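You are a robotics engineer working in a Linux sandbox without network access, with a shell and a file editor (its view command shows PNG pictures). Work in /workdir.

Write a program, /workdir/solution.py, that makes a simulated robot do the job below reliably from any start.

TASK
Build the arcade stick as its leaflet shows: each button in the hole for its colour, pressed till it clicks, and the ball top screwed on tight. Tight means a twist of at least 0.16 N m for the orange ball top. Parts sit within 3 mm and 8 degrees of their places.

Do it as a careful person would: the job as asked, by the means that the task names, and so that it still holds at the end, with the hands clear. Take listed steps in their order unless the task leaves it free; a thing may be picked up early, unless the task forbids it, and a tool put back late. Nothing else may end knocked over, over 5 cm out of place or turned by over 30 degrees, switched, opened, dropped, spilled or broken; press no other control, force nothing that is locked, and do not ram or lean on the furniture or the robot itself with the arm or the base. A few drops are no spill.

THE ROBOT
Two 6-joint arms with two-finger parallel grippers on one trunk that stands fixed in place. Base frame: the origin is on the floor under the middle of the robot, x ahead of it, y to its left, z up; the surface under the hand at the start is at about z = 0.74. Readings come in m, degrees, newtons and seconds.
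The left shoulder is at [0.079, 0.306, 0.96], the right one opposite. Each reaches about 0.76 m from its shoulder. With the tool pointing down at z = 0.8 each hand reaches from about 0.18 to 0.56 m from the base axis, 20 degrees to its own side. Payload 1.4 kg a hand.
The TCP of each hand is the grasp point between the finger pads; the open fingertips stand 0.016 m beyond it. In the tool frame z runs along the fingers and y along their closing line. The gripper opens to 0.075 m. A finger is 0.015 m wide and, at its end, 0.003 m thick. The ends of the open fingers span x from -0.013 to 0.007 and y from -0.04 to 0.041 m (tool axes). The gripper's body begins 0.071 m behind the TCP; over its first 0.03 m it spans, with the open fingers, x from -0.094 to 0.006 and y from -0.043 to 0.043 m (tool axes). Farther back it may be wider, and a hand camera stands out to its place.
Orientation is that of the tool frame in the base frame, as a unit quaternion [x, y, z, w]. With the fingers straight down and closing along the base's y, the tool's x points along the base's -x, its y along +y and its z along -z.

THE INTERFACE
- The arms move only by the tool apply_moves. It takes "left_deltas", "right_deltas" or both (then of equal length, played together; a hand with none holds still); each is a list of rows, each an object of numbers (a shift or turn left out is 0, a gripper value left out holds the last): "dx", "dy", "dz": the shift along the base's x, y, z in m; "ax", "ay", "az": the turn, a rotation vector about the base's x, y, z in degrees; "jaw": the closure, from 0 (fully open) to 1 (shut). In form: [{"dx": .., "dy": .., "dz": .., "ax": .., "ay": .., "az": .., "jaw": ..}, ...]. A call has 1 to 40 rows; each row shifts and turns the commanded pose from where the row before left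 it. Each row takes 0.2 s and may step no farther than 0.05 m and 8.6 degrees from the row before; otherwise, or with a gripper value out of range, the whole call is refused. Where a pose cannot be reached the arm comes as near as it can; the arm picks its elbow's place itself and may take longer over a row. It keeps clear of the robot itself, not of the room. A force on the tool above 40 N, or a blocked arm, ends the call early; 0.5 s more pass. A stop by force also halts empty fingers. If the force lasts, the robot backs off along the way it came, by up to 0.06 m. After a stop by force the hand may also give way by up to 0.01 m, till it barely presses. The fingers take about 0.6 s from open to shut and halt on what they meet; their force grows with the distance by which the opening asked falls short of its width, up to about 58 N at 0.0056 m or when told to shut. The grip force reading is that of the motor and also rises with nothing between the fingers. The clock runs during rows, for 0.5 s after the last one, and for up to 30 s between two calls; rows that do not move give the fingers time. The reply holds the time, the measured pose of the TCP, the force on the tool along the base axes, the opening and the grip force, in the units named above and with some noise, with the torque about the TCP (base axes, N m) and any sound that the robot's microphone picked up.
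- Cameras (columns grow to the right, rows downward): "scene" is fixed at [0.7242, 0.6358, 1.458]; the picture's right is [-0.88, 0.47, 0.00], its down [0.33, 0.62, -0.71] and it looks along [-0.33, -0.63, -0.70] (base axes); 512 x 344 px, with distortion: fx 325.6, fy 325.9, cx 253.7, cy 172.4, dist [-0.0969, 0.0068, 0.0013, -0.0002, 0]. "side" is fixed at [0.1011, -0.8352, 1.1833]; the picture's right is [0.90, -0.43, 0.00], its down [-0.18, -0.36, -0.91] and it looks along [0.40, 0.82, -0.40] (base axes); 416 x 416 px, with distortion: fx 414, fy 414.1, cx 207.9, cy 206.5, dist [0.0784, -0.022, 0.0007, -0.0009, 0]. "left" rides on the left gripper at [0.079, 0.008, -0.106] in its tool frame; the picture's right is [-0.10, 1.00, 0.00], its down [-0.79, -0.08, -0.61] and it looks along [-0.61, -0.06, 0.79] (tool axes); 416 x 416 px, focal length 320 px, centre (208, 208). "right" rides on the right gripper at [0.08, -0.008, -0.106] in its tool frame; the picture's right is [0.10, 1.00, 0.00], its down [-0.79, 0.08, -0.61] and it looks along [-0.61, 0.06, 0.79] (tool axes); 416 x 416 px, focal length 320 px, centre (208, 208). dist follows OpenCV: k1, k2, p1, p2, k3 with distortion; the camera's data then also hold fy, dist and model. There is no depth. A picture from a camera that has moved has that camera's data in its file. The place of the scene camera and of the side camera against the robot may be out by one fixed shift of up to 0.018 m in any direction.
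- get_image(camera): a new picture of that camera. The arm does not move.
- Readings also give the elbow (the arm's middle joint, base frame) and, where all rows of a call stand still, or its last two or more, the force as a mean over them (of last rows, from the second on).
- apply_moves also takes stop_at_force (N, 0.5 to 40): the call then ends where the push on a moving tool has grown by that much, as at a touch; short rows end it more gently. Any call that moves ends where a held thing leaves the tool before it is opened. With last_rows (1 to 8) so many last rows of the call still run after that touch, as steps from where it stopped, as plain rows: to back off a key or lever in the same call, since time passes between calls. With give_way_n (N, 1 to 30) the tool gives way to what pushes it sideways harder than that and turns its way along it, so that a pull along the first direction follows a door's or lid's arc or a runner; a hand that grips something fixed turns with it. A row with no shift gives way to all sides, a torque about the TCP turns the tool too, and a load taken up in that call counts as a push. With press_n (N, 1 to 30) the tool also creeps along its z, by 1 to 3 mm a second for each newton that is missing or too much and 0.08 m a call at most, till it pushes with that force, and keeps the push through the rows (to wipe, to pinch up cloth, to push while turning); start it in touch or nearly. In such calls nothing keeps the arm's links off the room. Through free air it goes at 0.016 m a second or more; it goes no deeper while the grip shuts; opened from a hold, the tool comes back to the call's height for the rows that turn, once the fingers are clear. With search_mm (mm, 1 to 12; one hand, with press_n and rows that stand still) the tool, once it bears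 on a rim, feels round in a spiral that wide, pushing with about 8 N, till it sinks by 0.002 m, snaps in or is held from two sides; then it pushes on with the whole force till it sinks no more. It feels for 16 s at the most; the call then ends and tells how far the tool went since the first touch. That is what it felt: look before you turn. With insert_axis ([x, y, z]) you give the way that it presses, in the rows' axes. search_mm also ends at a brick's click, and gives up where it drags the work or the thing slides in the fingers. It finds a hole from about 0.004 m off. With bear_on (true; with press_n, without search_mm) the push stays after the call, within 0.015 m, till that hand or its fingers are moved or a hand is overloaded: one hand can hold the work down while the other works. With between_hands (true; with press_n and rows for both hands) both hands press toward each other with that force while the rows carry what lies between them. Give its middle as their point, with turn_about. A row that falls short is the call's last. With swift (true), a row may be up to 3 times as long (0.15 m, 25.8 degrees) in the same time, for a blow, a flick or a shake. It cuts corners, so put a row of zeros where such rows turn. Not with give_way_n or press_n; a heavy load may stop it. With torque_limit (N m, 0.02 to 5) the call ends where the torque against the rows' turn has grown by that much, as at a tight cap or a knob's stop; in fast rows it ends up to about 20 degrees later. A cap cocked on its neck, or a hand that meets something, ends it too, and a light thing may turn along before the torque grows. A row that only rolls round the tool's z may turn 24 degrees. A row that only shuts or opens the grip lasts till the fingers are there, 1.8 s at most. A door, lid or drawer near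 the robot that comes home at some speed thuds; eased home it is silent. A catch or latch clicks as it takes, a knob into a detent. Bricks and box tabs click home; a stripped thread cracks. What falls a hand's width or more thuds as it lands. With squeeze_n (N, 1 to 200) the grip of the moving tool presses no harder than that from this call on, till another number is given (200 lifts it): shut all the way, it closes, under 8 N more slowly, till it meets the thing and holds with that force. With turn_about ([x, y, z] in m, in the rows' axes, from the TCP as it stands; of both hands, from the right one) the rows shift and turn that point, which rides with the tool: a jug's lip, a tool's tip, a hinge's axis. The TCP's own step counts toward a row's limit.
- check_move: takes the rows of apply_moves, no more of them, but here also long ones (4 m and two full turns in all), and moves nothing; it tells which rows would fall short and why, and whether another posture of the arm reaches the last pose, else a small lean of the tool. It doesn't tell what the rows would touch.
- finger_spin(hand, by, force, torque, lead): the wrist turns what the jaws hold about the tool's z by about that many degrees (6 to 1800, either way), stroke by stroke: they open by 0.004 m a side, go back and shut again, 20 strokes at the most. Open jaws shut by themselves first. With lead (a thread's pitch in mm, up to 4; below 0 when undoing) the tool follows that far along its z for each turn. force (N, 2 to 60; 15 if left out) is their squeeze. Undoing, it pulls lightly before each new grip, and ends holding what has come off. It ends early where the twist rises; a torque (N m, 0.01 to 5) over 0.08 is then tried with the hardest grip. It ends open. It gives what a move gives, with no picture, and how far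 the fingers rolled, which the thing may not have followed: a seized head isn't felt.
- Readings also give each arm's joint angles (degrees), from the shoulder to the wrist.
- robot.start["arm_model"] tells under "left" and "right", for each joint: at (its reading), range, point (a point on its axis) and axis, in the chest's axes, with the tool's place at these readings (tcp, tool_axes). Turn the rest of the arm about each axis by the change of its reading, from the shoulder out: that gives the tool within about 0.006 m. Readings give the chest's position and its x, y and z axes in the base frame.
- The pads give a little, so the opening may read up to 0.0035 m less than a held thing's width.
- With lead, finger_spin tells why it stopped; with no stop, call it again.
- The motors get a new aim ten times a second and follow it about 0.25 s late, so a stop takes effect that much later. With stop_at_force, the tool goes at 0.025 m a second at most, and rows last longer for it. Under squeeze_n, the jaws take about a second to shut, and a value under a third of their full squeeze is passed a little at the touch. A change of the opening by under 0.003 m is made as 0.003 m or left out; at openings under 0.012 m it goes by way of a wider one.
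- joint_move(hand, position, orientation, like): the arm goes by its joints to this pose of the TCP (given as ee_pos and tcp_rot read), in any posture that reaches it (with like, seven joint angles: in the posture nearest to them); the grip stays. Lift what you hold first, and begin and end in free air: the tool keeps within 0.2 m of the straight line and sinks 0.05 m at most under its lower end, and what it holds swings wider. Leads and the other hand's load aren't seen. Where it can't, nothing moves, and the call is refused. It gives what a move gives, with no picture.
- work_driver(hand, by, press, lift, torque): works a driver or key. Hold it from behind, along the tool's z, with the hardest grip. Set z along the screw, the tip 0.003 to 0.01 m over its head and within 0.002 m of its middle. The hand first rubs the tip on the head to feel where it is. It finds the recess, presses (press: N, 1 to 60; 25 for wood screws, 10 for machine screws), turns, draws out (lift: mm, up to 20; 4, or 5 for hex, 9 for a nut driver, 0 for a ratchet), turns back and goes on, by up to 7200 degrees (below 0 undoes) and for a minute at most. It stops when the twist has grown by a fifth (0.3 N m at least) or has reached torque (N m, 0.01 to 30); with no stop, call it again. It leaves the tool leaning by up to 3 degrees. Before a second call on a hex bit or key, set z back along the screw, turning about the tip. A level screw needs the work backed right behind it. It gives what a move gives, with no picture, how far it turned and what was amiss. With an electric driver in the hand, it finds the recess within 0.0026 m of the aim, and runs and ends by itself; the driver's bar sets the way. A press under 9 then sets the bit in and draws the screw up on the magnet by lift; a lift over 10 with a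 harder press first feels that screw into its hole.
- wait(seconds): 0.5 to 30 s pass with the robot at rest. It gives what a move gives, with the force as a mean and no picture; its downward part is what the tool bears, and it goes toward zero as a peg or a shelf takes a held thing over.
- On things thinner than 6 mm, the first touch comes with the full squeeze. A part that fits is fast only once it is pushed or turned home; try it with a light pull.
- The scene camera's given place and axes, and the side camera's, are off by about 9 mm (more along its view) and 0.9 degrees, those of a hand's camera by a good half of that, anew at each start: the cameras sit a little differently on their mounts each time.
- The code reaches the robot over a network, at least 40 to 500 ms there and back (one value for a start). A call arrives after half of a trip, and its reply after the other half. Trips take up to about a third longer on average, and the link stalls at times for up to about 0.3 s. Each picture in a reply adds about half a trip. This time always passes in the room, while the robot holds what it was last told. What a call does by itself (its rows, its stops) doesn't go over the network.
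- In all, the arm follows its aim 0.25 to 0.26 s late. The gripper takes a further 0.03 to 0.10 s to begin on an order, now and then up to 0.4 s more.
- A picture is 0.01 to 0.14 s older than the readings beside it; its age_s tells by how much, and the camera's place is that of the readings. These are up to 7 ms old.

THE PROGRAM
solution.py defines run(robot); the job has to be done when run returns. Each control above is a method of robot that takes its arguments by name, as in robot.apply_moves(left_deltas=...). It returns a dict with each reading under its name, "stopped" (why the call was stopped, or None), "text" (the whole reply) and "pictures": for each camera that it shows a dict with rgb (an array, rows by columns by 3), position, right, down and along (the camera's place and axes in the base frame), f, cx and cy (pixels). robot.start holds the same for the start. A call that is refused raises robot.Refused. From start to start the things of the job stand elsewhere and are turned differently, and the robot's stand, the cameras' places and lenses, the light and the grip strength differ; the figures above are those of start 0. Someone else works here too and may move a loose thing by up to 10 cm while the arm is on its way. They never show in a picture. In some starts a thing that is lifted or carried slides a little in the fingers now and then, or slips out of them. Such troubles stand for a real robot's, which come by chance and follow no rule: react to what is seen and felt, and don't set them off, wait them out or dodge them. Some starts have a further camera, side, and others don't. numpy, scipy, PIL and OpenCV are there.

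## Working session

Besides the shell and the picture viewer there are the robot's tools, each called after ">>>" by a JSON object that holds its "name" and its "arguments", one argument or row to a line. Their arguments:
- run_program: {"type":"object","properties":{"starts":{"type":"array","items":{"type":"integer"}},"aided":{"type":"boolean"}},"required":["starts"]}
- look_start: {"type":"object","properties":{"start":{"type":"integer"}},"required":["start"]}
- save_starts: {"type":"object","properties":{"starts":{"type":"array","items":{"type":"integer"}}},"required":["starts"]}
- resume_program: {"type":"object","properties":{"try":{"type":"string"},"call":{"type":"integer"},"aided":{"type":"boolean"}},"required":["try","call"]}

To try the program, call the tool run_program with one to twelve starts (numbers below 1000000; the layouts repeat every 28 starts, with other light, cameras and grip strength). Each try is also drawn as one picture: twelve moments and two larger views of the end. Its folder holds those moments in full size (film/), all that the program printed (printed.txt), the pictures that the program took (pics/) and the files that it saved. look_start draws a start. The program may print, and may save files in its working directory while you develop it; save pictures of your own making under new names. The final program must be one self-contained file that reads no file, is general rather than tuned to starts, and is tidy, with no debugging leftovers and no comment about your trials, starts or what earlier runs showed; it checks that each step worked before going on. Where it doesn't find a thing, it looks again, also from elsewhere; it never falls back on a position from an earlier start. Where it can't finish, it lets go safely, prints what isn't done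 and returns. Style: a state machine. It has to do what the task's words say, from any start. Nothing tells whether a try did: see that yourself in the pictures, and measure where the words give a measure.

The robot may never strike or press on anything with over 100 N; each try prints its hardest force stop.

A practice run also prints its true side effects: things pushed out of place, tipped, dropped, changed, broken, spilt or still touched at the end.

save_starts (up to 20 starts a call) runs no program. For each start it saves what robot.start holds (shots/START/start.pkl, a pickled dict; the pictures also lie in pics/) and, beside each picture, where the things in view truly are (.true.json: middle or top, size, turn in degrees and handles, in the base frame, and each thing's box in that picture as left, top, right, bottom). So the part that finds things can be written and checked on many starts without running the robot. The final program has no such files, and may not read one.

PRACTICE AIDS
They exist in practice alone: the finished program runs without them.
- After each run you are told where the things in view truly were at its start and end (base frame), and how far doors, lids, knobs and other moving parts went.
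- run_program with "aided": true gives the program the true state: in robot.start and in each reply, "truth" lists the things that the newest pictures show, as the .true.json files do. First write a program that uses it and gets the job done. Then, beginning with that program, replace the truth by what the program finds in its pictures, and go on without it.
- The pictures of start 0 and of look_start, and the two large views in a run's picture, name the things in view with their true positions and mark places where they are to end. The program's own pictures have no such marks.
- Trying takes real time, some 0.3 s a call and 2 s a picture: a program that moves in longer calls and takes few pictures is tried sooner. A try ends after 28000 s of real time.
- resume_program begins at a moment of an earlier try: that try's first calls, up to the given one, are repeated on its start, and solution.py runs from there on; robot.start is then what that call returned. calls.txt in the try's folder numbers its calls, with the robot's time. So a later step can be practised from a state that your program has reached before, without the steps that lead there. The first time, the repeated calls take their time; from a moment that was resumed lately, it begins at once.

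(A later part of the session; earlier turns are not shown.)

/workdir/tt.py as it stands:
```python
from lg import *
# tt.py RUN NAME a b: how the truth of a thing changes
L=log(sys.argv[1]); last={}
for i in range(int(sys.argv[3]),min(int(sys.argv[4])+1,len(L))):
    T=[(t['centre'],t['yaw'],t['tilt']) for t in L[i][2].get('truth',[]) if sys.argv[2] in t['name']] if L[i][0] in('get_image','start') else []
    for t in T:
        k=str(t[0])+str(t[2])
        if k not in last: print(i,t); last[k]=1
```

>>> {"name": "run_program", "arguments": {
  "starts": [222,234,235,236,237,238,239,240,241,242,243,244],
  "aided": true
}}

```text
start 222: the program ran to its end; ended at 1367 s after 560 calls; force stops 0; side effects: none; picture: runs/051_start222/film.png
truly, at the start (base frame, m): grey arcade stick case middle [0.465, -0.13, 0.789], turned -90.0 degrees; black shaft cover middle [0.321, -0.03, 0.755], turned 96.0 degrees; white dust washer middle [0.545, 0.15, 0.755], turned -92.0 degrees; wooden palm rest middle [0.526, 0.337, 0.748], turned -148.0 degrees; red arcade button middle [0.273, -0.182, 0.756], turned -26.0 degrees; yellow arcade button middle [0.678, 0.154, 0.756], turned -58.0 degrees; green arcade button middle [0.496, -0.341, 0.756], turned 151.0 degrees; blue arcade button middle [0.207, -0.208, 0.756], turned 172.0 degrees; green arcade button middle [0.269, 0.15, 0.756], turned 151.0 degrees; blue arcade button middle [0.635, -0.257, 0.756], turned -101.0 degrees; red arcade button middle [0.575, -0.478, 0.756], turned 97.0 degrees; yellow arcade button middle [0.423, 0.194, 0.756], turned 13.0 degrees; small white arcade button middle [0.437, -0.39, 0.756], turned -99.0 degrees; small purple arcade button middle [0.4, 0.076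, 0.756], turned -172.0 degrees; orange ball top middle [0.602, 0.017, 0.756], turned 174.0 degrees; lever parts board middle [0.517, 0.151, 0.747], turned -92.0 degrees
truly, at the end (base frame, m): grey arcade stick case middle [0.451, -0.137, 0.789], turned -84.0 degrees; black shaft cover middle [0.456, -0.041, 0.811], turned 96.0 degrees; white dust washer middle [0.456, -0.041, 0.797], turned -144.0 degrees; wooden palm rest middle [0.377, -0.144, 0.804], turned 96.0 degrees; red arcade button middle [0.472, -0.13, 0.791], turned 43.0 degrees; yellow arcade button middle [0.488, -0.17, 0.791], turned -85.0 degrees; green arcade button middle [0.492, -0.211, 0.791], turned -136.0 degrees; blue arcade button middle [0.446, -0.174, 0.791], turned 102.0 degrees; green arcade button middle [0.43, -0.134, 0.791], turned -137.0 degrees; blue arcade button middle [0.488, -0.252, 0.791], turned -68.0 degrees; red arcade button middle [0.45, -0.215, 0.791], turned 169.0 degrees; yellow arcade button middle [0.446, -0.256, 0.791], turned -12.0 degrees; small white arcade button middle [0.515, -0.006, 0.791], turned -48.0 degrees; small purple arcade button middle [0.521, -0.07, 0.791], turned 159.0 degrees; orange ball top middle [0.456, -0.041, 0.845], turned 163.0 degrees; black pickup middle [0.43, -0.59, 0.757], turned -90.0 degrees
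The arcade stick is built.
calls 558 clock 1366 real 623 MB [195] setbacks {} off: []; worst of the rest 1.5 [[162.0], [163.0]]

start 234: the program ran to its end; ended at 1219 s after 539 calls; force stops 0; side effects: none; picture: runs/051_start234/film.png
truly, at the start (base frame, m): grey arcade stick case middle [0.37, -0.136, 0.789], turned 3.0 degrees; black shaft cover middle [0.562, 0.023, 0.755], turned -62.0 degrees; white dust washer middle [0.538, 0.179, 0.755], turned -93.0 degrees; wooden palm rest middle [0.59, 0.338, 0.748], turned 177.0 degrees; red arcade button middle [0.57, -0.33, 0.756], turned -150.0 degrees; yellow arcade button middle [0.568, -0.041, 0.756], turned 61.0 degrees; green arcade button middle [0.494, -0.29, 0.756], turned 86.0 degrees; blue arcade button middle [0.399, -0.358, 0.756], turned 62.0 degrees; green arcade button middle [0.381, 0.21, 0.756], turned 18.0 degrees; blue arcade button middle [0.367, -0.44, 0.756], turned -42.0 degrees; red arcade button middle [0.619, -0.162, 0.756], turned 104.0 degrees; yellow arcade button middle [0.636, -0.051, 0.756], turned 51.0 degrees; small white arcade button middle [0.343, -0.306, 0.756], turned 105.0 degrees; small purple arcade button middle [0.498, 0.036, 0.756], turned 150.0 degrees; orange ball top middle [0.409, 0.014, 0.756], turned -179.0 degrees; lever parts board middle [0.51, 0.18, 0.747], turned -93.0 degrees
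truly, at the end (base frame, m): grey arcade stick case middle [0.37, -0.136, 0.789], turned 3.0 degrees; black shaft cover middle [0.274, -0.127, 0.811], turned -88.0 degrees; white dust washer middle [0.274, -0.127, 0.797], turned 13.0 degrees; wooden palm rest middle [0.375, -0.21, 0.804], turned -176.0 degrees; red arcade button middle [0.447, -0.139, 0.791], turned -97.0 degrees; yellow arcade button middle [0.404, -0.1, 0.791], turned 66.0 degrees; green arcade button middle [0.445, -0.097, 0.791], turned 108.0 degrees; blue arcade button middle [0.486, -0.103, 0.791], turned 34.0 degrees; green arcade button middle [0.366, -0.156, 0.791], turned -22.0 degrees; blue arcade button middle [0.407, -0.142, 0.791], turned 37.0 degrees; red arcade button middle [0.364, -0.114, 0.791], turned 123.0 degrees; yellow arcade button middle [0.489, -0.145, 0.791], turned 39.0 degrees; small white arcade button middle [0.241, -0.067, 0.791], turned 154.0 degrees; small purple arcade button middle [0.306, -0.063, 0.791], turned 21.0 degrees; orange ball top middle [0.274, -0.127, 0.845], turned 129.0 degrees; black pickup middle [0.48, -0.54, 0.757], turned -90.0 degrees
The arcade stick is built.
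calls 537 clock 1218 real 574 MB [194] setbacks {} off: []; worst of the rest 1.4 [[128.0], [129.0], [129.0]]

start 235: the program ran to its end; ended at 1250 s after 563 calls; force stops 0; side effects: none; picture: runs/051_start235/film.png
truly, at the start (base frame, m): grey arcade stick case middle [0.482, -0.118, 0.789], turned -175.0 degrees; black shaft cover middle [0.397, 0.103, 0.755], turned -126.0 degrees; white dust washer middle [0.599, 0.181, 0.755], turned -81.0 degrees; wooden palm rest middle [0.355, 0.339, 0.748], turned -176.0 degrees; red arcade button middle [0.479, -0.337, 0.756], turned 56.0 degrees; yellow arcade button middle [0.446, 0.054, 0.756], turned -165.0 degrees; green arcade button middle [0.504, -0.269, 0.756], turned 43.0 degrees; blue arcade button middle [0.313, -0.309, 0.756], turned -179.0 degrees; green arcade button middle [0.552, 0.043, 0.756], turned 83.0 degrees; blue arcade button middle [0.383, -0.303, 0.756], turned -16.0 degrees; red arcade button middle [0.619, -0.308, 0.756], turned -18.0 degrees; yellow arcade button middle [0.393, 0.174, 0.756], turned -47.0 degrees; small white arcade button middle [0.284, -0.391, 0.756], turned -167.0 degrees; small purple arcade button middle [0.297, 0.074, 0.756], turned -111.0 degrees; orange ball top middle [0.359, 0.056, 0.756], turned 106.0 degrees; black pickup middle [0.43, -0.54, 0.757], turned -90.0 degrees
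truly, at the end (base frame, m): grey arcade stick case middle [0.482, -0.118, 0.789], turned -175.0 degrees; black shaft cover middle [0.578, -0.125, 0.811], turned -147.0 degrees; white dust washer middle [0.577, -0.124, 0.797], turned -64.0 degrees; wooden palm rest middle [0.476, -0.045, 0.804], turned -176.0 degrees; red arcade button middle [0.489, -0.14, 0.791], turned 153.0 degrees; yellow arcade button middle [0.449, -0.155, 0.791], turned 173.0 degrees; blue arcade button middle [0.446, -0.113, 0.791], turned -127.0 degrees; green arcade button middle [0.486, -0.098, 0.791], turned 63.0 degrees; red arcade button middle [0.405, -0.117, 0.791], turned 29.0 degrees; small white arcade button middle [0.613, -0.185, 0.791], turned -88.0 degrees; small purple arcade button middle [0.548, -0.19, 0.791], turned -85.0 degrees; orange ball top middle [0.578, -0.125, 0.845], turned 77.0 degrees; black pickup middle [0.43, -0.54, 0.757], turned -90.0 degrees; silver pickup middle [0.43, -0.615, 0.757], turned -90.0 degrees; cream pickup frame middle [0.545, -0.535, 0.744], turned -90.0 degrees
The arcade stick is built.
calls 561 clock 1250 real 664 MB [195] setbacks {} off: []; worst of the rest 1.3 [[77.0], [76.0], [77.0]]

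start 236: the program ran to its end; ended at 1343 s after 549 calls; force stops 0; side effects: none; picture: runs/051_start236/film.png
truly, at the start (base frame, m): grey arcade stick case middle [0.38, 0.005, 0.789], turned -89.0 degrees; black shaft cover middle [0.511, 0.148, 0.755], turned 116.0 degrees; white dust washer middle [0.544, 0.244, 0.755], turned -96.0 degrees; wooden palm rest middle [0.459, 0.374, 0.748], turned 0.0 degrees; red arcade button middle [0.638, 0.029, 0.756], turned 99.0 degrees; yellow arcade button middle [0.303, 0.218, 0.756], turned -150.0 degrees; green arcade button middle [0.516, -0.292, 0.756], turned 139.0 degrees; blue arcade button middle [0.352, -0.215, 0.756], turned -92.0 degrees; green arcade button middle [0.302, 0.284, 0.756], turned 102.0 degrees; blue arcade button middle [0.428, -0.241, 0.756], turned -106.0 degrees; red arcade button middle [0.534, -0.057, 0.756], turned 48.0 degrees; yellow arcade button middle [0.566, 0.098, 0.756], turned -30.0 degrees; small white arcade button middle [0.647, -0.087, 0.756], turned 28.0 degrees; small purple arcade button middle [0.497, 0.469, 0.756], turned 129.0 degrees; orange ball top middle [0.64, 0.088, 0.756], turned 19.0 degrees; lever parts board middle [0.516, 0.247, 0.747], turned -96.0 degrees
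truly, at the end (base frame, m): grey arcade stick case middle [0.38, 0.005, 0.789], turned -89.0 degrees; black shaft cover middle [0.393, 0.1, 0.811], turned 71.0 degrees; white dust washer middle [0.393, 0.1, 0.797], turned -48.0 degrees; wooden palm rest middle [0.305, 0.003, 0.804], turned -89.0 degrees; red arcade button middle [0.373, -0.072, 0.791], turned 72.0 degrees; yellow arcade button middle [0.365, -0.113, 0.791], turned -167.0 degrees; green arcade button middle [0.415, -0.072, 0.791], turned 172.0 degrees; blue arcade button middle [0.407, -0.113, 0.791], turned -73.0 degrees; green arcade button middle [0.36, 0.01, 0.791], turned 63.0 degrees; blue arcade button middle [0.372, -0.031, 0.791], turned -142.0 degrees; red arcade button middle [0.402, 0.01, 0.791], turned 60.0 degrees; yellow arcade button middle [0.414, -0.031, 0.791], turned -51.0 degrees; small white arcade button middle [0.455, 0.131, 0.791], turned 43.0 degrees; small purple arcade button middle [0.456, 0.066, 0.791], turned 54.0 degrees; orange ball top middle [0.393, 0.1, 0.845], turned 7.0 degrees; silver pickup middle [0.43, -0.515, 0.757], turned -90.0 degrees
Setback: the white button is not where it was seen.
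The arcade stick is built.
calls 547 clock 1342 real 598 MB [188] setbacks {0: 1} off: []; worst of the rest 1.3 [[8.0], [8.0], [7.0]]

start 237: the program ran to its end; ended at 1630 s after 632 calls; force stops 0; side effects: none; picture: runs/051_start237/film.png
truly, at the start (base frame, m): grey arcade stick case middle [0.472, -0.093, 0.789], turned 4.0 degrees; black shaft cover middle [0.729, 0.115, 0.755], turned -16.0 degrees; white dust washer middle [0.633, 0.125, 0.755], turned -90.0 degrees; wooden palm rest middle [0.4, 0.278, 0.748], turned -30.0 degrees; red arcade button middle [0.539, -0.372, 0.756], turned 5.0 degrees; yellow arcade button middle [0.313, 0.086, 0.756], turned 127.0 degrees; green arcade button middle [0.313, -0.297, 0.756], turned 116.0 degrees; blue arcade button middle [0.628, -0.362, 0.756], turned 119.0 degrees; green arcade button middle [0.679, -0.193, 0.756], turned -56.0 degrees; blue arcade button middle [0.379, -0.258, 0.756], turned 56.0 degrees; red arcade button middle [0.387, -0.481, 0.756], turned -31.0 degrees; yellow arcade button middle [0.673, 0.003, 0.756], turned 164.0 degrees; small white arcade button middle [0.308, -0.362, 0.756], turned -108.0 degrees; small purple arcade button middle [0.425, 0.058, 0.756], turned 36.0 degrees; orange ball top middle [0.733, 0.195, 0.756], turned 14.0 degrees; black pickup middle [0.48, -0.59, 0.757], turned -90.0 degrees
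truly, at the end (base frame, m): grey arcade stick case middle [0.447, -0.1, 0.789], turned 6.0 degrees; black shaft cover middle [0.35, -0.095, 0.811], turned -56.0 degrees; white dust washer middle [0.35, -0.095, 0.797], turned -143.0 degrees; wooden palm rest middle [0.454, -0.173, 0.804], turned -174.0 degrees; red arcade button middle [0.439, -0.079, 0.791], turned 32.0 degrees; yellow arcade button middle [0.566, -0.103, 0.791], turned 112.0 degrees; green arcade button middle [0.444, -0.12, 0.791], turned 164.0 degrees; blue arcade button middle [0.483, -0.104, 0.791], turned 165.0 degrees; green arcade button middle [0.519, -0.058, 0.791], turned -38.0 degrees; blue arcade button middle [0.561, -0.061, 0.791], turned 60.0 degrees; red arcade button middle [0.524, -0.099, 0.791], turned 48.0 degrees; yellow arcade button middle [0.479, -0.062, 0.791], turned 157.0 degrees; small white arcade button middle [0.314, -0.037, 0.791], turned -46.0 degrees; small purple arcade button middle [0.379, -0.03, 0.791], turned -50.0 degrees; orange ball top middle [0.351, -0.095, 0.845], turned -58.0 degrees; black pickup middle [0.48, -0.59, 0.757], turned -90.0 degrees
Setback: the left arm stopped in row 11 (left hand): the held thing left the tool; the commanded pose is now the measured one.
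The arcade stick is built.
calls 630 clock 1629 real 719 MB [194] setbacks {13: 1} off: []; worst of the rest 1.1 [[-58.0], [-58.0], [-58.0]]

start 238: the program ran to its end; ended at 1422 s after 652 calls; force stops 0; side effects: none; picture: runs/051_start238/film.png
truly, at the start (base frame, m): grey arcade stick case middle [0.465, -0.13, 0.789], turned -90.0 degrees; black shaft cover middle [0.493, 0.15, 0.747], turned 58.0 degrees; white dust washer middle [0.594, 0.122, 0.755], turned -119.0 degrees; wooden palm rest middle [0.364, 0.29, 0.748], turned 3.0 degrees; red arcade button middle [0.376, -0.419, 0.756], turned -106.0 degrees; yellow arcade button middle [0.414, 0.09, 0.756], turned -102.0 degrees; green arcade button middle [0.623, -0.425, 0.756], turned -7.0 degrees; blue arcade button middle [0.62, -0.09, 0.756], turned -170.0 degrees; green arcade button middle [0.263, 0.039, 0.756], turned 173.0 degrees; blue arcade button middle [0.606, -0.169, 0.756], turned 178.0 degrees; red arcade button middle [0.566, -0.34, 0.756], turned -65.0 degrees; yellow arcade button middle [0.398, 0.176, 0.756], turned -99.0 degrees; small white arcade button middle [0.625, -0.285, 0.756], turned -31.0 degrees; small purple arcade button middle [0.243, -0.029, 0.756], turned -38.0 degrees; orange ball top middle [0.264, -0.094, 0.756], turned -80.0 degrees; lever parts board middle [0.569, 0.135, 0.747], turned -119.0 degrees
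truly, at the end (base frame, m): grey arcade stick case middle [0.465, -0.13, 0.789], turned -90.0 degrees; black shaft cover middle [0.479, -0.035, 0.811], turned 40.0 degrees; white dust washer middle [0.479, -0.035, 0.797], turned -129.0 degrees; wooden palm rest middle [0.391, -0.129, 0.804], turned -90.0 degrees; red arcade button middle [0.457, -0.207, 0.791], turned -129.0 degrees; yellow arcade button middle [0.499, -0.166, 0.791], turned 81.0 degrees; green arcade button middle [0.499, -0.207, 0.791], turned 48.0 degrees; blue arcade button middle [0.457, -0.166, 0.791], turned 148.0 degrees; green arcade button middle [0.445, -0.125, 0.791], turned 137.0 degrees; blue arcade button middle [0.491, -0.248, 0.791], turned -144.0 degrees; red arcade button middle [0.487, -0.125, 0.791], turned 41.0 degrees; yellow arcade button middle [0.449, -0.248, 0.791], turned -122.0 degrees; small white arcade button middle [0.542, -0.005, 0.791], turned 14.0 degrees; small purple arcade button middle [0.542, -0.07, 0.791], turned 175.0 degrees; orange ball top middle [0.48, -0.035, 0.845], turned 170.0 degrees; black pickup middle [0.43, -0.59, 0.757], turned -90.0 degrees
Setback: the white button is not where it was seen.
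The arcade stick is built.
calls 650 clock 1421 real 662 MB [219] setbacks {0: 1} off: []; worst of the rest 1.2 [[169.0], [170.0]]

start 239: the program ran to its end; ended at 1389 s after 594 calls; force stops 0; side effects: none; picture: runs/051_start239/film.png
truly, at the start (base frame, m): grey arcade stick case middle [0.383, 0.25, 0.789], turned 41.0 degrees; black shaft cover middle [0.476, 0.467, 0.755], turned -16.0 degrees; white dust washer middle [0.422, 0.577, 0.755], turned -32.0 degrees; wooden palm rest middle [0.158, 0.725, 0.748], turned -142.0 degrees; red arcade button middle [0.509, 0.05, 0.756], turned -105.0 degrees; yellow arcade button middle [0.227, 0.488, 0.756], turned -9.0 degrees; green arcade button middle [0.611, 0.051, 0.756], turned -148.0 degrees; blue arcade button middle [0.6, 0.169, 0.756], turned -110.0 degrees; green arcade button middle [0.282, 0.371, 0.756], turned -44.0 degrees; blue arcade button middle [0.574, 0.001, 0.756], turned -9.0 degrees; red arcade button middle [0.541, 0.461, 0.756], turned -130.0 degrees; yellow arcade button middle [0.139, 0.509, 0.756], turned 63.0 degrees; small white arcade button middle [0.687, 0.295, 0.756], turned -118.0 degrees; small purple arcade button middle [0.29, 0.608, 0.756], turned 74.0 degrees; orange ball top middle [0.603, 0.343, 0.756], turned 67.0 degrees; lever parts board middle [0.407, 0.553, 0.747], turned -32.0 degrees
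truly, at the end (base frame, m): grey arcade stick case middle [0.383, 0.25, 0.789], turned 41.0 degrees; black shaft cover middle [0.302, 0.198, 0.811], turned -59.0 degrees; white dust washer middle [0.303, 0.199, 0.797], turned -37.0 degrees; wooden palm rest middle [0.432, 0.194, 0.804], turned -139.0 degrees; red arcade button middle [0.365, 0.263, 0.791], turned -91.0 degrees; yellow arcade button middle [0.388, 0.299, 0.791], turned -79.0 degrees; green arcade button middle [0.393, 0.232, 0.791], turned -134.0 degrees; blue arcade button middle [0.455, 0.348, 0.791], turned -90.0 degrees; green arcade button middle [0.419, 0.326, 0.791], turned -70.0 degrees; blue arcade button middle [0.416, 0.268, 0.791], turned 16.0 degrees; red arcade button middle [0.446, 0.295, 0.791], turned 121.0 degrees; yellow arcade button middle [0.482, 0.316, 0.791], turned 17.0 degrees; small white arcade button middle [0.239, 0.225, 0.791], turned -157.0 degrees; small purple arcade button middle [0.287, 0.268, 0.791], turned 13.0 degrees; orange ball top middle [0.302, 0.198, 0.845], turned -79.0 degrees; lever parts board middle [0.407, 0.553, 0.747], turned -32.0 degrees
Setback: the white button is not where it was seen.
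Setback: the left arm stopped in row 13 (left hand): the held thing left the tool; the commanded pose is now the measured one.
The arcade stick is built.
calls 592 clock 1388 real 641 MB [194] setbacks {0: 1, 2: 1} off: []; worst of the rest 1.6 [[-78.0], [-79.0], [-79.0]]

start 240: the program ran to its end; ended at 1399 s after 588 calls; force stops 0; side effects: none; picture: runs/051_start240/film.png
truly, at the start (base frame, m): grey arcade stick case middle [0.504, 0.02, 0.789], turned 36.0 degrees; black shaft cover middle [0.697, 0.269, 0.755], turned -41.0 degrees; white dust washer middle [0.633, 0.275, 0.755], turned -90.0 degrees; wooden palm rest middle [0.669, 0.503, 0.748], turned -170.0 degrees; red arcade button middle [0.28, -0.307, 0.756], turned 15.0 degrees; yellow arcade button middle [0.607, 0.382, 0.756], turned 23.0 degrees; green arcade button middle [0.323, -0.217, 0.756], turned 153.0 degrees; blue arcade button middle [0.573, -0.281, 0.756], turned 16.0 degrees; green arcade button middle [0.288, 0.362, 0.756], turned 22.0 degrees; blue arcade button middle [0.442, -0.339, 0.756], turned 41.0 degrees; red arcade button middle [0.413, -0.251, 0.756], turned -64.0 degrees; yellow arcade button middle [0.266, 0.163, 0.756], turned 47.0 degrees; small white arcade button middle [0.505, -0.254, 0.756], turned 2.0 degrees; small purple arcade button middle [0.495, 0.391, 0.756], turned -101.0 degrees; orange ball top middle [0.47, 0.248, 0.756], turned 75.0 degrees; black pickup middle [0.48, -0.44, 0.757], turned -90.0 degrees
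truly, at the end (base frame, m): grey arcade stick case middle [0.504, 0.02, 0.789], turned 36.0 degrees; black shaft cover middle [0.418, -0.024, 0.811], turned -96.0 degrees; white dust washer middle [0.417, -0.024, 0.797], turned -129.0 degrees; wooden palm rest middle [0.548, -0.04, 0.804], turned -144.0 degrees; red arcade button middle [0.571, 0.059, 0.791], turned 72.0 degrees; yellow arcade button middle [0.609, 0.077, 0.791], turned -3.0 degrees; green arcade button middle [0.512, 0.001, 0.791], turned 48.0 degrees; blue arcade button middle [0.584, 0.11, 0.791], turned 53.0 degrees; green arcade button middle [0.546, 0.093, 0.791], turned -131.0 degrees; blue arcade button middle [0.538, 0.035, 0.791], turned 55.0 degrees; red arcade button middle [0.487, 0.035, 0.791], turned -34.0 degrees; yellow arcade button middle [0.513, 0.069, 0.791], turned -46.0 degrees; small white arcade button middle [0.358, 0.008, 0.791], turned 41.0 degrees; small purple arcade button middle [0.41, 0.047, 0.791], turned -148.0 degrees; orange ball top middle [0.419, -0.024, 0.845], turned -49.0 degrees; silver pickup middle [0.48, -0.515, 0.757], turned -90.0 degrees
Setback: the palm rest is not where it was seen.
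The arcade stick is built.
calls 586 clock 1399 real 652 MB [194] setbacks {13: 1} off: []; worst of the rest 1.4 [[-50.0], [-49.0], [-49.0]]

start 241: the program ran to its end; ended at 1503 s after 588 calls; force stops 0; side effects: none; picture: runs/051_start241/film.png
truly, at the start (base frame, m): grey arcade stick case middle [0.44, -0.019, 0.789], turned -90.0 degrees; black shaft cover middle [0.452, 0.19, 0.755], turned -113.0 degrees; white dust washer middle [0.573, 0.21, 0.755], turned -90.0 degrees; wooden palm rest middle [0.589, 0.412, 0.748], turned 111.0 degrees; red arcade button middle [0.652, -0.11, 0.756], turned -116.0 degrees; yellow arcade button middle [0.242, 0.228, 0.756], turned 116.0 degrees; green arcade button middle [0.327, -0.285, 0.756], turned 23.0 degrees; blue arcade button middle [0.496, -0.252, 0.756], turned -27.0 degrees; green arcade button middle [0.251, 0.051, 0.756], turned -87.0 degrees; blue arcade button middle [0.585, -0.309, 0.756], turned 149.0 degrees; red arcade button middle [0.299, -0.202, 0.756], turned -21.0 degrees; yellow arcade button middle [0.398, 0.281, 0.756], turned -81.0 degrees; small white arcade button middle [0.385, -0.351, 0.756], turned -77.0 degrees; small purple arcade button middle [0.597, 0.065, 0.756], turned -141.0 degrees; orange ball top middle [0.66, -0.004, 0.756], turned 125.0 degrees; lever parts board middle [0.545, 0.21, 0.747], turned -90.0 degrees
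truly, at the end (base frame, m): grey arcade stick case middle [0.44, -0.019, 0.789], turned -90.0 degrees; black shaft cover middle [0.455, 0.076, 0.811], turned -132.0 degrees; white dust washer middle [0.456, 0.076, 0.797], turned 56.0 degrees; wooden palm rest middle [0.365, -0.018, 0.804], turned -90.0 degrees; red arcade button middle [0.462, -0.014, 0.791], turned -98.0 degrees; yellow arcade button middle [0.424, -0.137, 0.791], turned 59.0 degrees; green arcade button middle [0.474, -0.096, 0.791], turned 86.0 degrees; blue arcade button middle [0.466, -0.137, 0.791], turned 3.0 degrees; green arcade button middle [0.42, -0.014, 0.791], turned -144.0 degrees; blue arcade button middle [0.432, -0.055, 0.791], turned -125.0 degrees; red arcade button middle [0.432, -0.096, 0.791], turned -28.0 degrees; yellow arcade button middle [0.474, -0.055, 0.791], turned -115.0 degrees; small white arcade button middle [0.517, 0.106, 0.791], turned -26.0 degrees; small purple arcade button middle [0.517, 0.041, 0.791], turned -146.0 degrees; orange ball top middle [0.455, 0.076, 0.845], turned 105.0 degrees; black pickup middle [0.43, -0.49, 0.757], turned -90.0 degrees
Setback: the ball top is not where it was seen.
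The arcade stick is built.
calls 586 clock 1501 real 657 MB [194] setbacks {12: 1} off: []; worst of the rest 1.5 [[108.0], [105.0], [105.0]]

start 242: the program ran to its end; ended at 1379 s after 560 calls; force stops 0; side effects: none; picture: runs/051_start242/film.png
truly, at the start (base frame, m): grey arcade stick case middle [0.368, 0.06, 0.789], turned 169.0 degrees; black shaft cover middle [0.664, 0.17, 0.755], turned -9.0 degrees; white dust washer middle [0.659, 0.338, 0.755], turned -92.0 degrees; wooden palm rest middle [0.43, 0.453, 0.748], turned -177.0 degrees; red arcade button middle [0.649, -0.194, 0.756], turned 28.0 degrees; yellow arcade button middle [0.195, 0.244, 0.756], turned 122.0 degrees; green arcade button middle [0.647, -0.114, 0.756], turned -53.0 degrees; blue arcade button middle [0.444, -0.221, 0.756], turned -118.0 degrees; green arcade button middle [0.483, 0.359, 0.756], turned 4.0 degrees; blue arcade button middle [0.52, 0.237, 0.756], turned -47.0 degrees; red arcade button middle [0.62, -0.041, 0.756], turned -165.0 degrees; yellow arcade button middle [0.592, 0.208, 0.756], turned 170.0 degrees; small white arcade button middle [0.342, -0.283, 0.756], turned 48.0 degrees; small purple arcade button middle [0.512, 0.528, 0.756], turned -23.0 degrees; orange ball top middle [0.353, 0.278, 0.756], turned 46.0 degrees
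truly, at the end (base frame, m): grey arcade stick case middle [0.368, 0.06, 0.789], turned 169.0 degrees; black shaft cover middle [0.458, 0.027, 0.811], turned -105.0 degrees; white dust washer middle [0.458, 0.027, 0.797], turned -125.0 degrees; wooden palm rest middle [0.382, 0.132, 0.804], turned 169.0 degrees; red arcade button middle [0.294, 0.082, 0.791], turned 128.0 degrees; yellow arcade button middle [0.327, 0.033, 0.791], turned 108.0 degrees; green arcade button middle [0.377, 0.078, 0.791], turned -26.0 degrees; blue arcade button middle [0.335, 0.074, 0.791], turned -82.0 degrees; red arcade button middle [0.369, 0.037, 0.791], turned -142.0 degrees; yellow arcade button middle [0.256, 0.098, 0.791], turned 128.0 degrees; small white arcade button middle [0.477, -0.04, 0.791], turned -179.0 degrees; small purple arcade button middle [0.413, -0.027, 0.791], turned -93.0 degrees; orange ball top middle [0.459, 0.027, 0.845], turned -84.0 degrees; silver pickup middle [0.43, -0.465, 0.757], turned -90.0 degrees; black pickup middle [0.43, -0.39, 0.757], turned -90.0 degrees; cream pickup frame middle [0.545, -0.465, 0.744], turned -90.0 degrees
Setback: the left arm stopped in row 29 (left hand): the held thing left the tool; the commanded pose is now the measured one.
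The arcade stick is built.
calls 558 clock 1378 real 673 MB [203] setbacks {10: 1} off: []; worst of the rest 1.4 [[-85.0], [-83.0], [-84.0]]

start 243: the program ran to its end; ended at 1254 s after 527 calls; force stops 0; side effects: none; picture: runs/051_start243/film.png
truly, at the start (base frame, m): grey arcade stick case middle [0.562, -0.046, 0.789], turned -6.0 degrees; black shaft cover middle [0.677, 0.251, 0.755], turned -147.0 degrees; white dust washer middle [0.707, 0.155, 0.755], turned -89.0 degrees; wooden palm rest middle [0.356, 0.271, 0.748], turned 88.0 degrees; red arcade button middle [0.575, -0.356, 0.756], turned 163.0 degrees; yellow arcade button middle [0.369, 0.104, 0.756], turned -173.0 degrees; green arcade button middle [0.354, -0.099, 0.756], turned -152.0 degrees; blue arcade button middle [0.499, -0.353, 0.756], turned 39.0 degrees; green arcade button middle [0.572, 0.241, 0.756], turned -5.0 degrees; blue arcade button middle [0.434, -0.336, 0.756], turned -58.0 degrees; red arcade button middle [0.705, -0.219, 0.756], turned -60.0 degrees; yellow arcade button middle [0.497, 0.213, 0.756], turned -67.0 degrees; small white arcade button middle [0.34, -0.426, 0.756], turned -128.0 degrees; small purple arcade button middle [0.575, 0.352, 0.756], turned -110.0 degrees; orange ball top middle [0.568, 0.153, 0.756], turned -133.0 degrees; black pickup middle [0.53, -0.54, 0.757], turned -90.0 degrees
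truly, at the end (base frame, m): grey arcade stick case middle [0.562, -0.046, 0.789], turned -6.0 degrees; black shaft cover middle [0.469, -0.021, 0.811], turned 165.0 degrees; white dust washer middle [0.469, -0.021, 0.797], turned -129.0 degrees; wooden palm rest middle [0.554, -0.12, 0.804], turned -6.0 degrees; red arcade button middle [0.638, -0.062, 0.791], turned -161.0 degrees; yellow arcade button middle [0.678, -0.074, 0.791], turned 163.0 degrees; green arcade button middle [0.555, -0.065, 0.791], turned -137.0 degrees; blue arcade button middle [0.682, -0.032, 0.791], turned 68.0 degrees; green arcade button middle [0.642, -0.02, 0.791], turned -30.0 degrees; blue arcade button middle [0.597, -0.058, 0.791], turned -28.0 degrees; red arcade button middle [0.559, -0.024, 0.791], turned -40.0 degrees; yellow arcade button middle [0.601, -0.016, 0.791], turned -85.0 degrees; small white arcade button middle [0.446, 0.043, 0.791], turned 48.0 degrees; small purple arcade button middle [0.51, 0.037, 0.791], turned -147.0 degrees; orange ball top middle [0.469, -0.021, 0.845], turned -141.0 degrees; black pickup middle [0.53, -0.54, 0.757], turned -90.0 degrees
The arcade stick is built.
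calls 525 clock 1254 real 605 MB [194] setbacks {} off: []; worst of the rest 0.9 [[-141.0], [-141.0]]

start 244: the program ran to its end; ended at 1408 s after 588 calls; force stops 0; side effects: none; picture: runs/051_start244/film.png
truly, at the start (base frame, m): grey arcade stick case middle [0.416, -0.094, 0.789], turned -178.0 degrees; black shaft cover middle [0.384, 0.264, 0.755], turned -179.0 degrees; white dust washer middle [0.583, 0.175, 0.755], turned -90.0 degrees; wooden palm rest middle [0.511, 0.36, 0.748], turned 124.0 degrees; red arcade button middle [0.258, -0.283, 0.756], turned -167.0 degrees; yellow arcade button middle [0.37, 0.198, 0.756], turned -132.0 degrees; green arcade button middle [0.507, -0.298, 0.756], turned -37.0 degrees; blue arcade button middle [0.381, -0.245, 0.756], turned -85.0 degrees; green arcade button middle [0.549, 0.069, 0.756], turned -120.0 degrees; blue arcade button middle [0.625, -0.273, 0.756], turned -131.0 degrees; red arcade button middle [0.381, -0.352, 0.756], turned -7.0 degrees; yellow arcade button middle [0.255, 0.247, 0.756], turned -89.0 degrees; small white arcade button middle [0.497, -0.375, 0.756], turned -89.0 degrees; small purple arcade button middle [0.614, -0.062, 0.756], turned 85.0 degrees; orange ball top middle [0.393, 0.079, 0.756], turned 175.0 degrees; black pickup middle [0.43, -0.54, 0.757], turned -90.0 degrees
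truly, at the end (base frame, m): grey arcade stick case middle [0.416, -0.094, 0.789], turned -178.0 degrees; black shaft cover middle [0.511, -0.106, 0.811], turned 36.0 degrees; white dust washer middle [0.511, -0.107, 0.797], turned -55.0 degrees; wooden palm rest middle [0.413, -0.02, 0.804], turned 2.0 degrees; red arcade button middle [0.422, -0.116, 0.791], turned -176.0 degrees; yellow arcade button middle [0.382, -0.129, 0.791], turned 74.0 degrees; green arcade button middle [0.341, -0.131, 0.791], turned -9.0 degrees; blue arcade button middle [0.299, -0.124, 0.791], turned -32.0 degrees; green arcade button middle [0.421, -0.074, 0.791], turned -140.0 degrees; blue arcade button middle [0.38, -0.087, 0.791], turned -93.0 degrees; red arcade button middle [0.339, -0.089, 0.791], turned 49.0 degrees; yellow arcade button middle [0.298, -0.082, 0.791], turned -96.0 degrees; small white arcade button middle [0.544, -0.167, 0.791], turned -62.0 degrees; small purple arcade button middle [0.479, -0.169, 0.791], turned 96.0 degrees; orange ball top middle [0.512, -0.106, 0.845], turned 151.0 degrees; black pickup middle [0.43, -0.54, 0.757], turned -90.0 degrees
Setback: the palm rest is not where it was seen.
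Setback: the palm rest is not where it was seen.
The arcade stick is built.
calls 586 clock 1408 real 611 MB [194] setbacks {13: 2} off: []; worst of the rest 1.4 [[152.0], [151.0], [151.0]]
```

```bash
cd /workdir && cp -r src old/src_ctx15a
```

```text
(no output)
```

View /workdir/runs/051_start244/film.png

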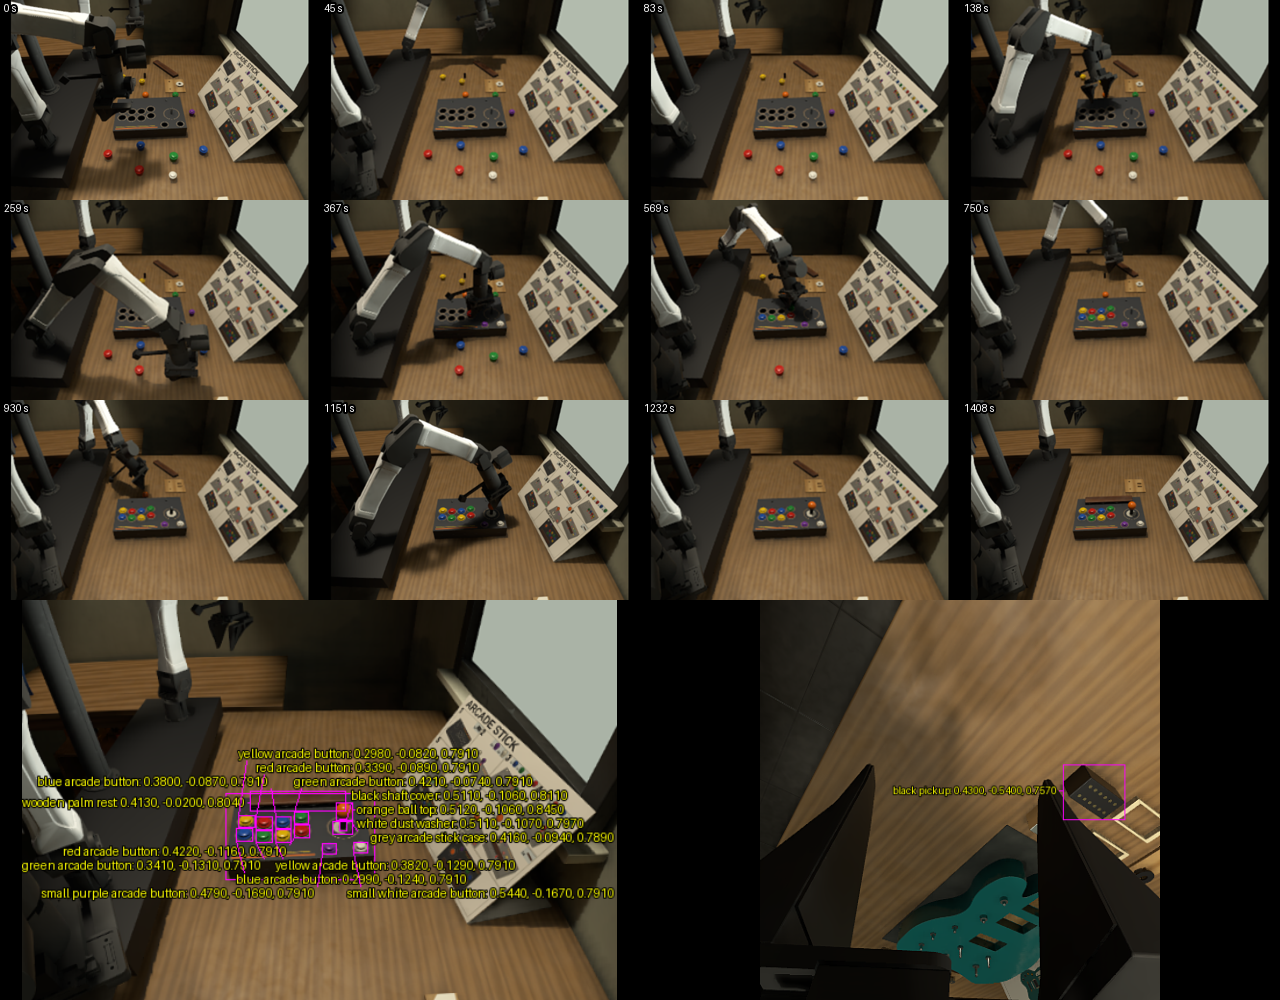

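```bash
cd /workdir; for r in 236 237 238 239 240 241 242 244; do echo == $r; grep -v colour runs/051_start$r/trace.txt | grep -B1 -A7 "SETBACK" | cut -c1-130; done; python3 tt.py 051_start244 rest 0 600
```

```text
== 236
97-97 plan 2s  right cost 7.5 lean 35 direct
97-102 pick 8s 0.12/0.4 SETBACK the white button is not where it was seen
102-105 recover 1s  
105-107 reassess 2s  
107-116 search 16s 0.30/2.1 0.20/1.9 0.19/0.4 0.15/2.8 0.12/2.6 0.32/3.2 
116-116 choose 0s  === white button 
116-116 plan 1s  right cost 6.3 lean 30 direct
116-131 pick 8s 0.45/1.2 0.45/1.0 0.40/0.9 0.40/0.5 0.39/0.6 0.38/0.9 
131-139 bring 6s 0.47/2.3 0.48/0.8 0.48/0.8 
== 237
566-575 pick 7s 0.84/1.7 0.78/1.0 0.78/1.2 
575-576 hand_over 1s  SETBACK the left arm stopped in row 11 (left hand): the held thing left the tool; the commanded pose is now 
576-579 recover 1s  
579-583 reassess 3s  
583-593 search 10s 0.85/0.8 0.92/1.1 0.92/2.8 
593-593 choose 0s  === palm rest 
593-597 study 3s 0.91/0.2 0.75/2.4 
597-597 plan 0s  right cost 10.0 lean 0 direct
597-608 pick 8s 0.50/1.9 0.50/1.6 0.55/1.7 
== 238
97-97 plan 1s  right cost 5.4 lean 25 direct
97-101 pick 7s 0.08/1.5 SETBACK the white button is not where it was seen
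101-104 recover 1s  
104-106 reassess 1s  
106-115 search 14s 0.23/2.9 0.23/1.6 0.21/2.9 0.21/0.5 0.18/1.9 0.29/4.6 
115-173 look_around 28s  
173-178 find_case 4s  
178-193 calibrate 12s  
193-193 choose 0s  === white button 
== 239
96-96 plan 3s  left cost 9.3 lean 35 direct
96-100 pick 7s 0.15/1.7 SETBACK the white button is not where it was seen
100-103 recover 1s  
103-105 reassess 2s  
105-114 search 14s 0.24/2.4 0.32/3.8 0.21/3.5 0.56/2.1 0.12/4.2 0.26/1.9 
114-114 choose 0s  === white button 
114-114 plan 5s  left cost 12.0 lean 55 spot
114-129 pick 8s 0.47/0.3 0.38/0.6 0.37/0.8 0.46/1.4 0.46/0.6 0.35/0.9 
129-136 hand_over 8s 0.52/1.5 0.52/1.2 0.53/1.8 
--
183-192 pick 6s 0.76/0.8 0.75/0.5 0.73/0.6 
192-193 bring 1s  SETBACK the left arm stopped in row 13 (left hand): the held thing left the tool; the commanded pose is now the 
193-196 recover 1s  
196-199 reassess 2s  
199-216 search 20s 0.45/1.1 0.28/2.6 0.38/1.5 0.40/1.2 0.35/2.7 0.38/0.7 
216-216 choose 0s  === red button 
216-220 study 4s 0.49/1.4 0.23/2.9 0.23/1.1 0.10/0.6 0.19/2.6 0.10/3.7 
220-220 plan 5s  left cost 10.1 lean 52 direct
220-230 pick 7s 0.70/0.5 0.73/1.5 0.70/0.9 
== 240
522-522 plan 12s  left cost 30.3 lean 30 spot
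522-524 pick 3s 0.05/2.6 SETBACK the palm rest is not where it was seen
524-527 recover 1s  
527-529 reassess 2s  
529-538 search 8s 0.87/2.0 0.91/1.5 0.79/1.1 
538-538 choose 0s  === palm rest 
538-542 study 3s 0.90/0.9 0.70/1.8 
542-542 plan 10s  left cost 29.0 lean 25 spot
542-551 pick 6s 0.85/1.4 0.77/1.0 0.78/1.5 
== 241
401-401 plan 3s  right cost 14.1 lean 52 spot
401-405 pick 4s 0.19/2.1 SETBACK the ball top is not where it was seen
405-408 recover 1s  
408-410 reassess 2s  
410-418 search 6s 0.73/1.1 0.69/0.9 0.64/1.4 
418-418 choose 0s  === ball top 
418-426 study 7s 0.69/1.5 0.69/2.2 0.72/0.7 0.63/1.1 0.69/2.2 0.69/1.3 
426-426 plan 3s  left cost 14.0 lean 50 spot
426-438 pick 9s 0.67/2.1 0.68/1.6 0.69/0.9 
== 242
350-365 pick 8s 0.69/0.5 0.69/1.0 0.67/1.6 0.65/1.2 0.66/0.4 0.63/0.2 
365-366 hand_over 2s  SETBACK the left arm stopped in row 29 (left hand): the held thing left the tool; the commanded pose is now 
366-369 recover 1s  
369-372 reassess 2s  
372-381 search 9s 0.15/1.5 0.21/2.6 0.30/1.3 0.36/4.1 0.30/3.5 0.35/4.0 
381-381 choose 0s  === shaft cover 
381-385 study 4s 0.32/2.9 0.18/1.7 0.13/1.2 0.20/1.5 0.28/1.9 0.29/1.6 
385-385 plan 3s  left cost 0.9 lean 0 direct
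385-394 pick 5s 0.72/0.8 0.73/0.7 0.59/0.9 
== 244
510-510 plan 0s  left cost 7.3 lean 0 direct
510-516 pick 4s 0.61/2.0 0.59/1.1 0.39/2.5 SETBACK the palm rest is not where it was seen
516-519 recover 1s  
519-522 reassess 3s  
522-532 search 9s 0.89/1.1 0.83/1.1 0.49/0.9 
532-532 choose 0s  === palm rest 
532-536 study 3s 0.52/0.2 0.81/1.7 
536-536 plan 0s  left cost 9.0 lean 0 direct
536-542 pick 3s 0.57/1.8 0.51/0.4 0.38/1.4 SETBACK the palm rest is not where it was seen
542-545 recover 1s  
545-548 reassess 3s  
548-558 search 8s 0.68/0.4 0.90/0.8 0.87/2.6 
558-558 choose 0s  === palm rest 
558-562 study 3s 0.67/0.3 0.83/1.8 
562-562 plan 0s  left cost 9.8 lean 0 direct
562-571 pick 5s 0.59/3.3 0.45/1.1 0.48/1.6 
0 ([0.511, 0.36, 0.748], 124.0, 0)
574 ([0.41, -0.02, 0.823], 2.0, 0)
581 ([0.413, -0.02, 0.804], 2.0, 0)
```

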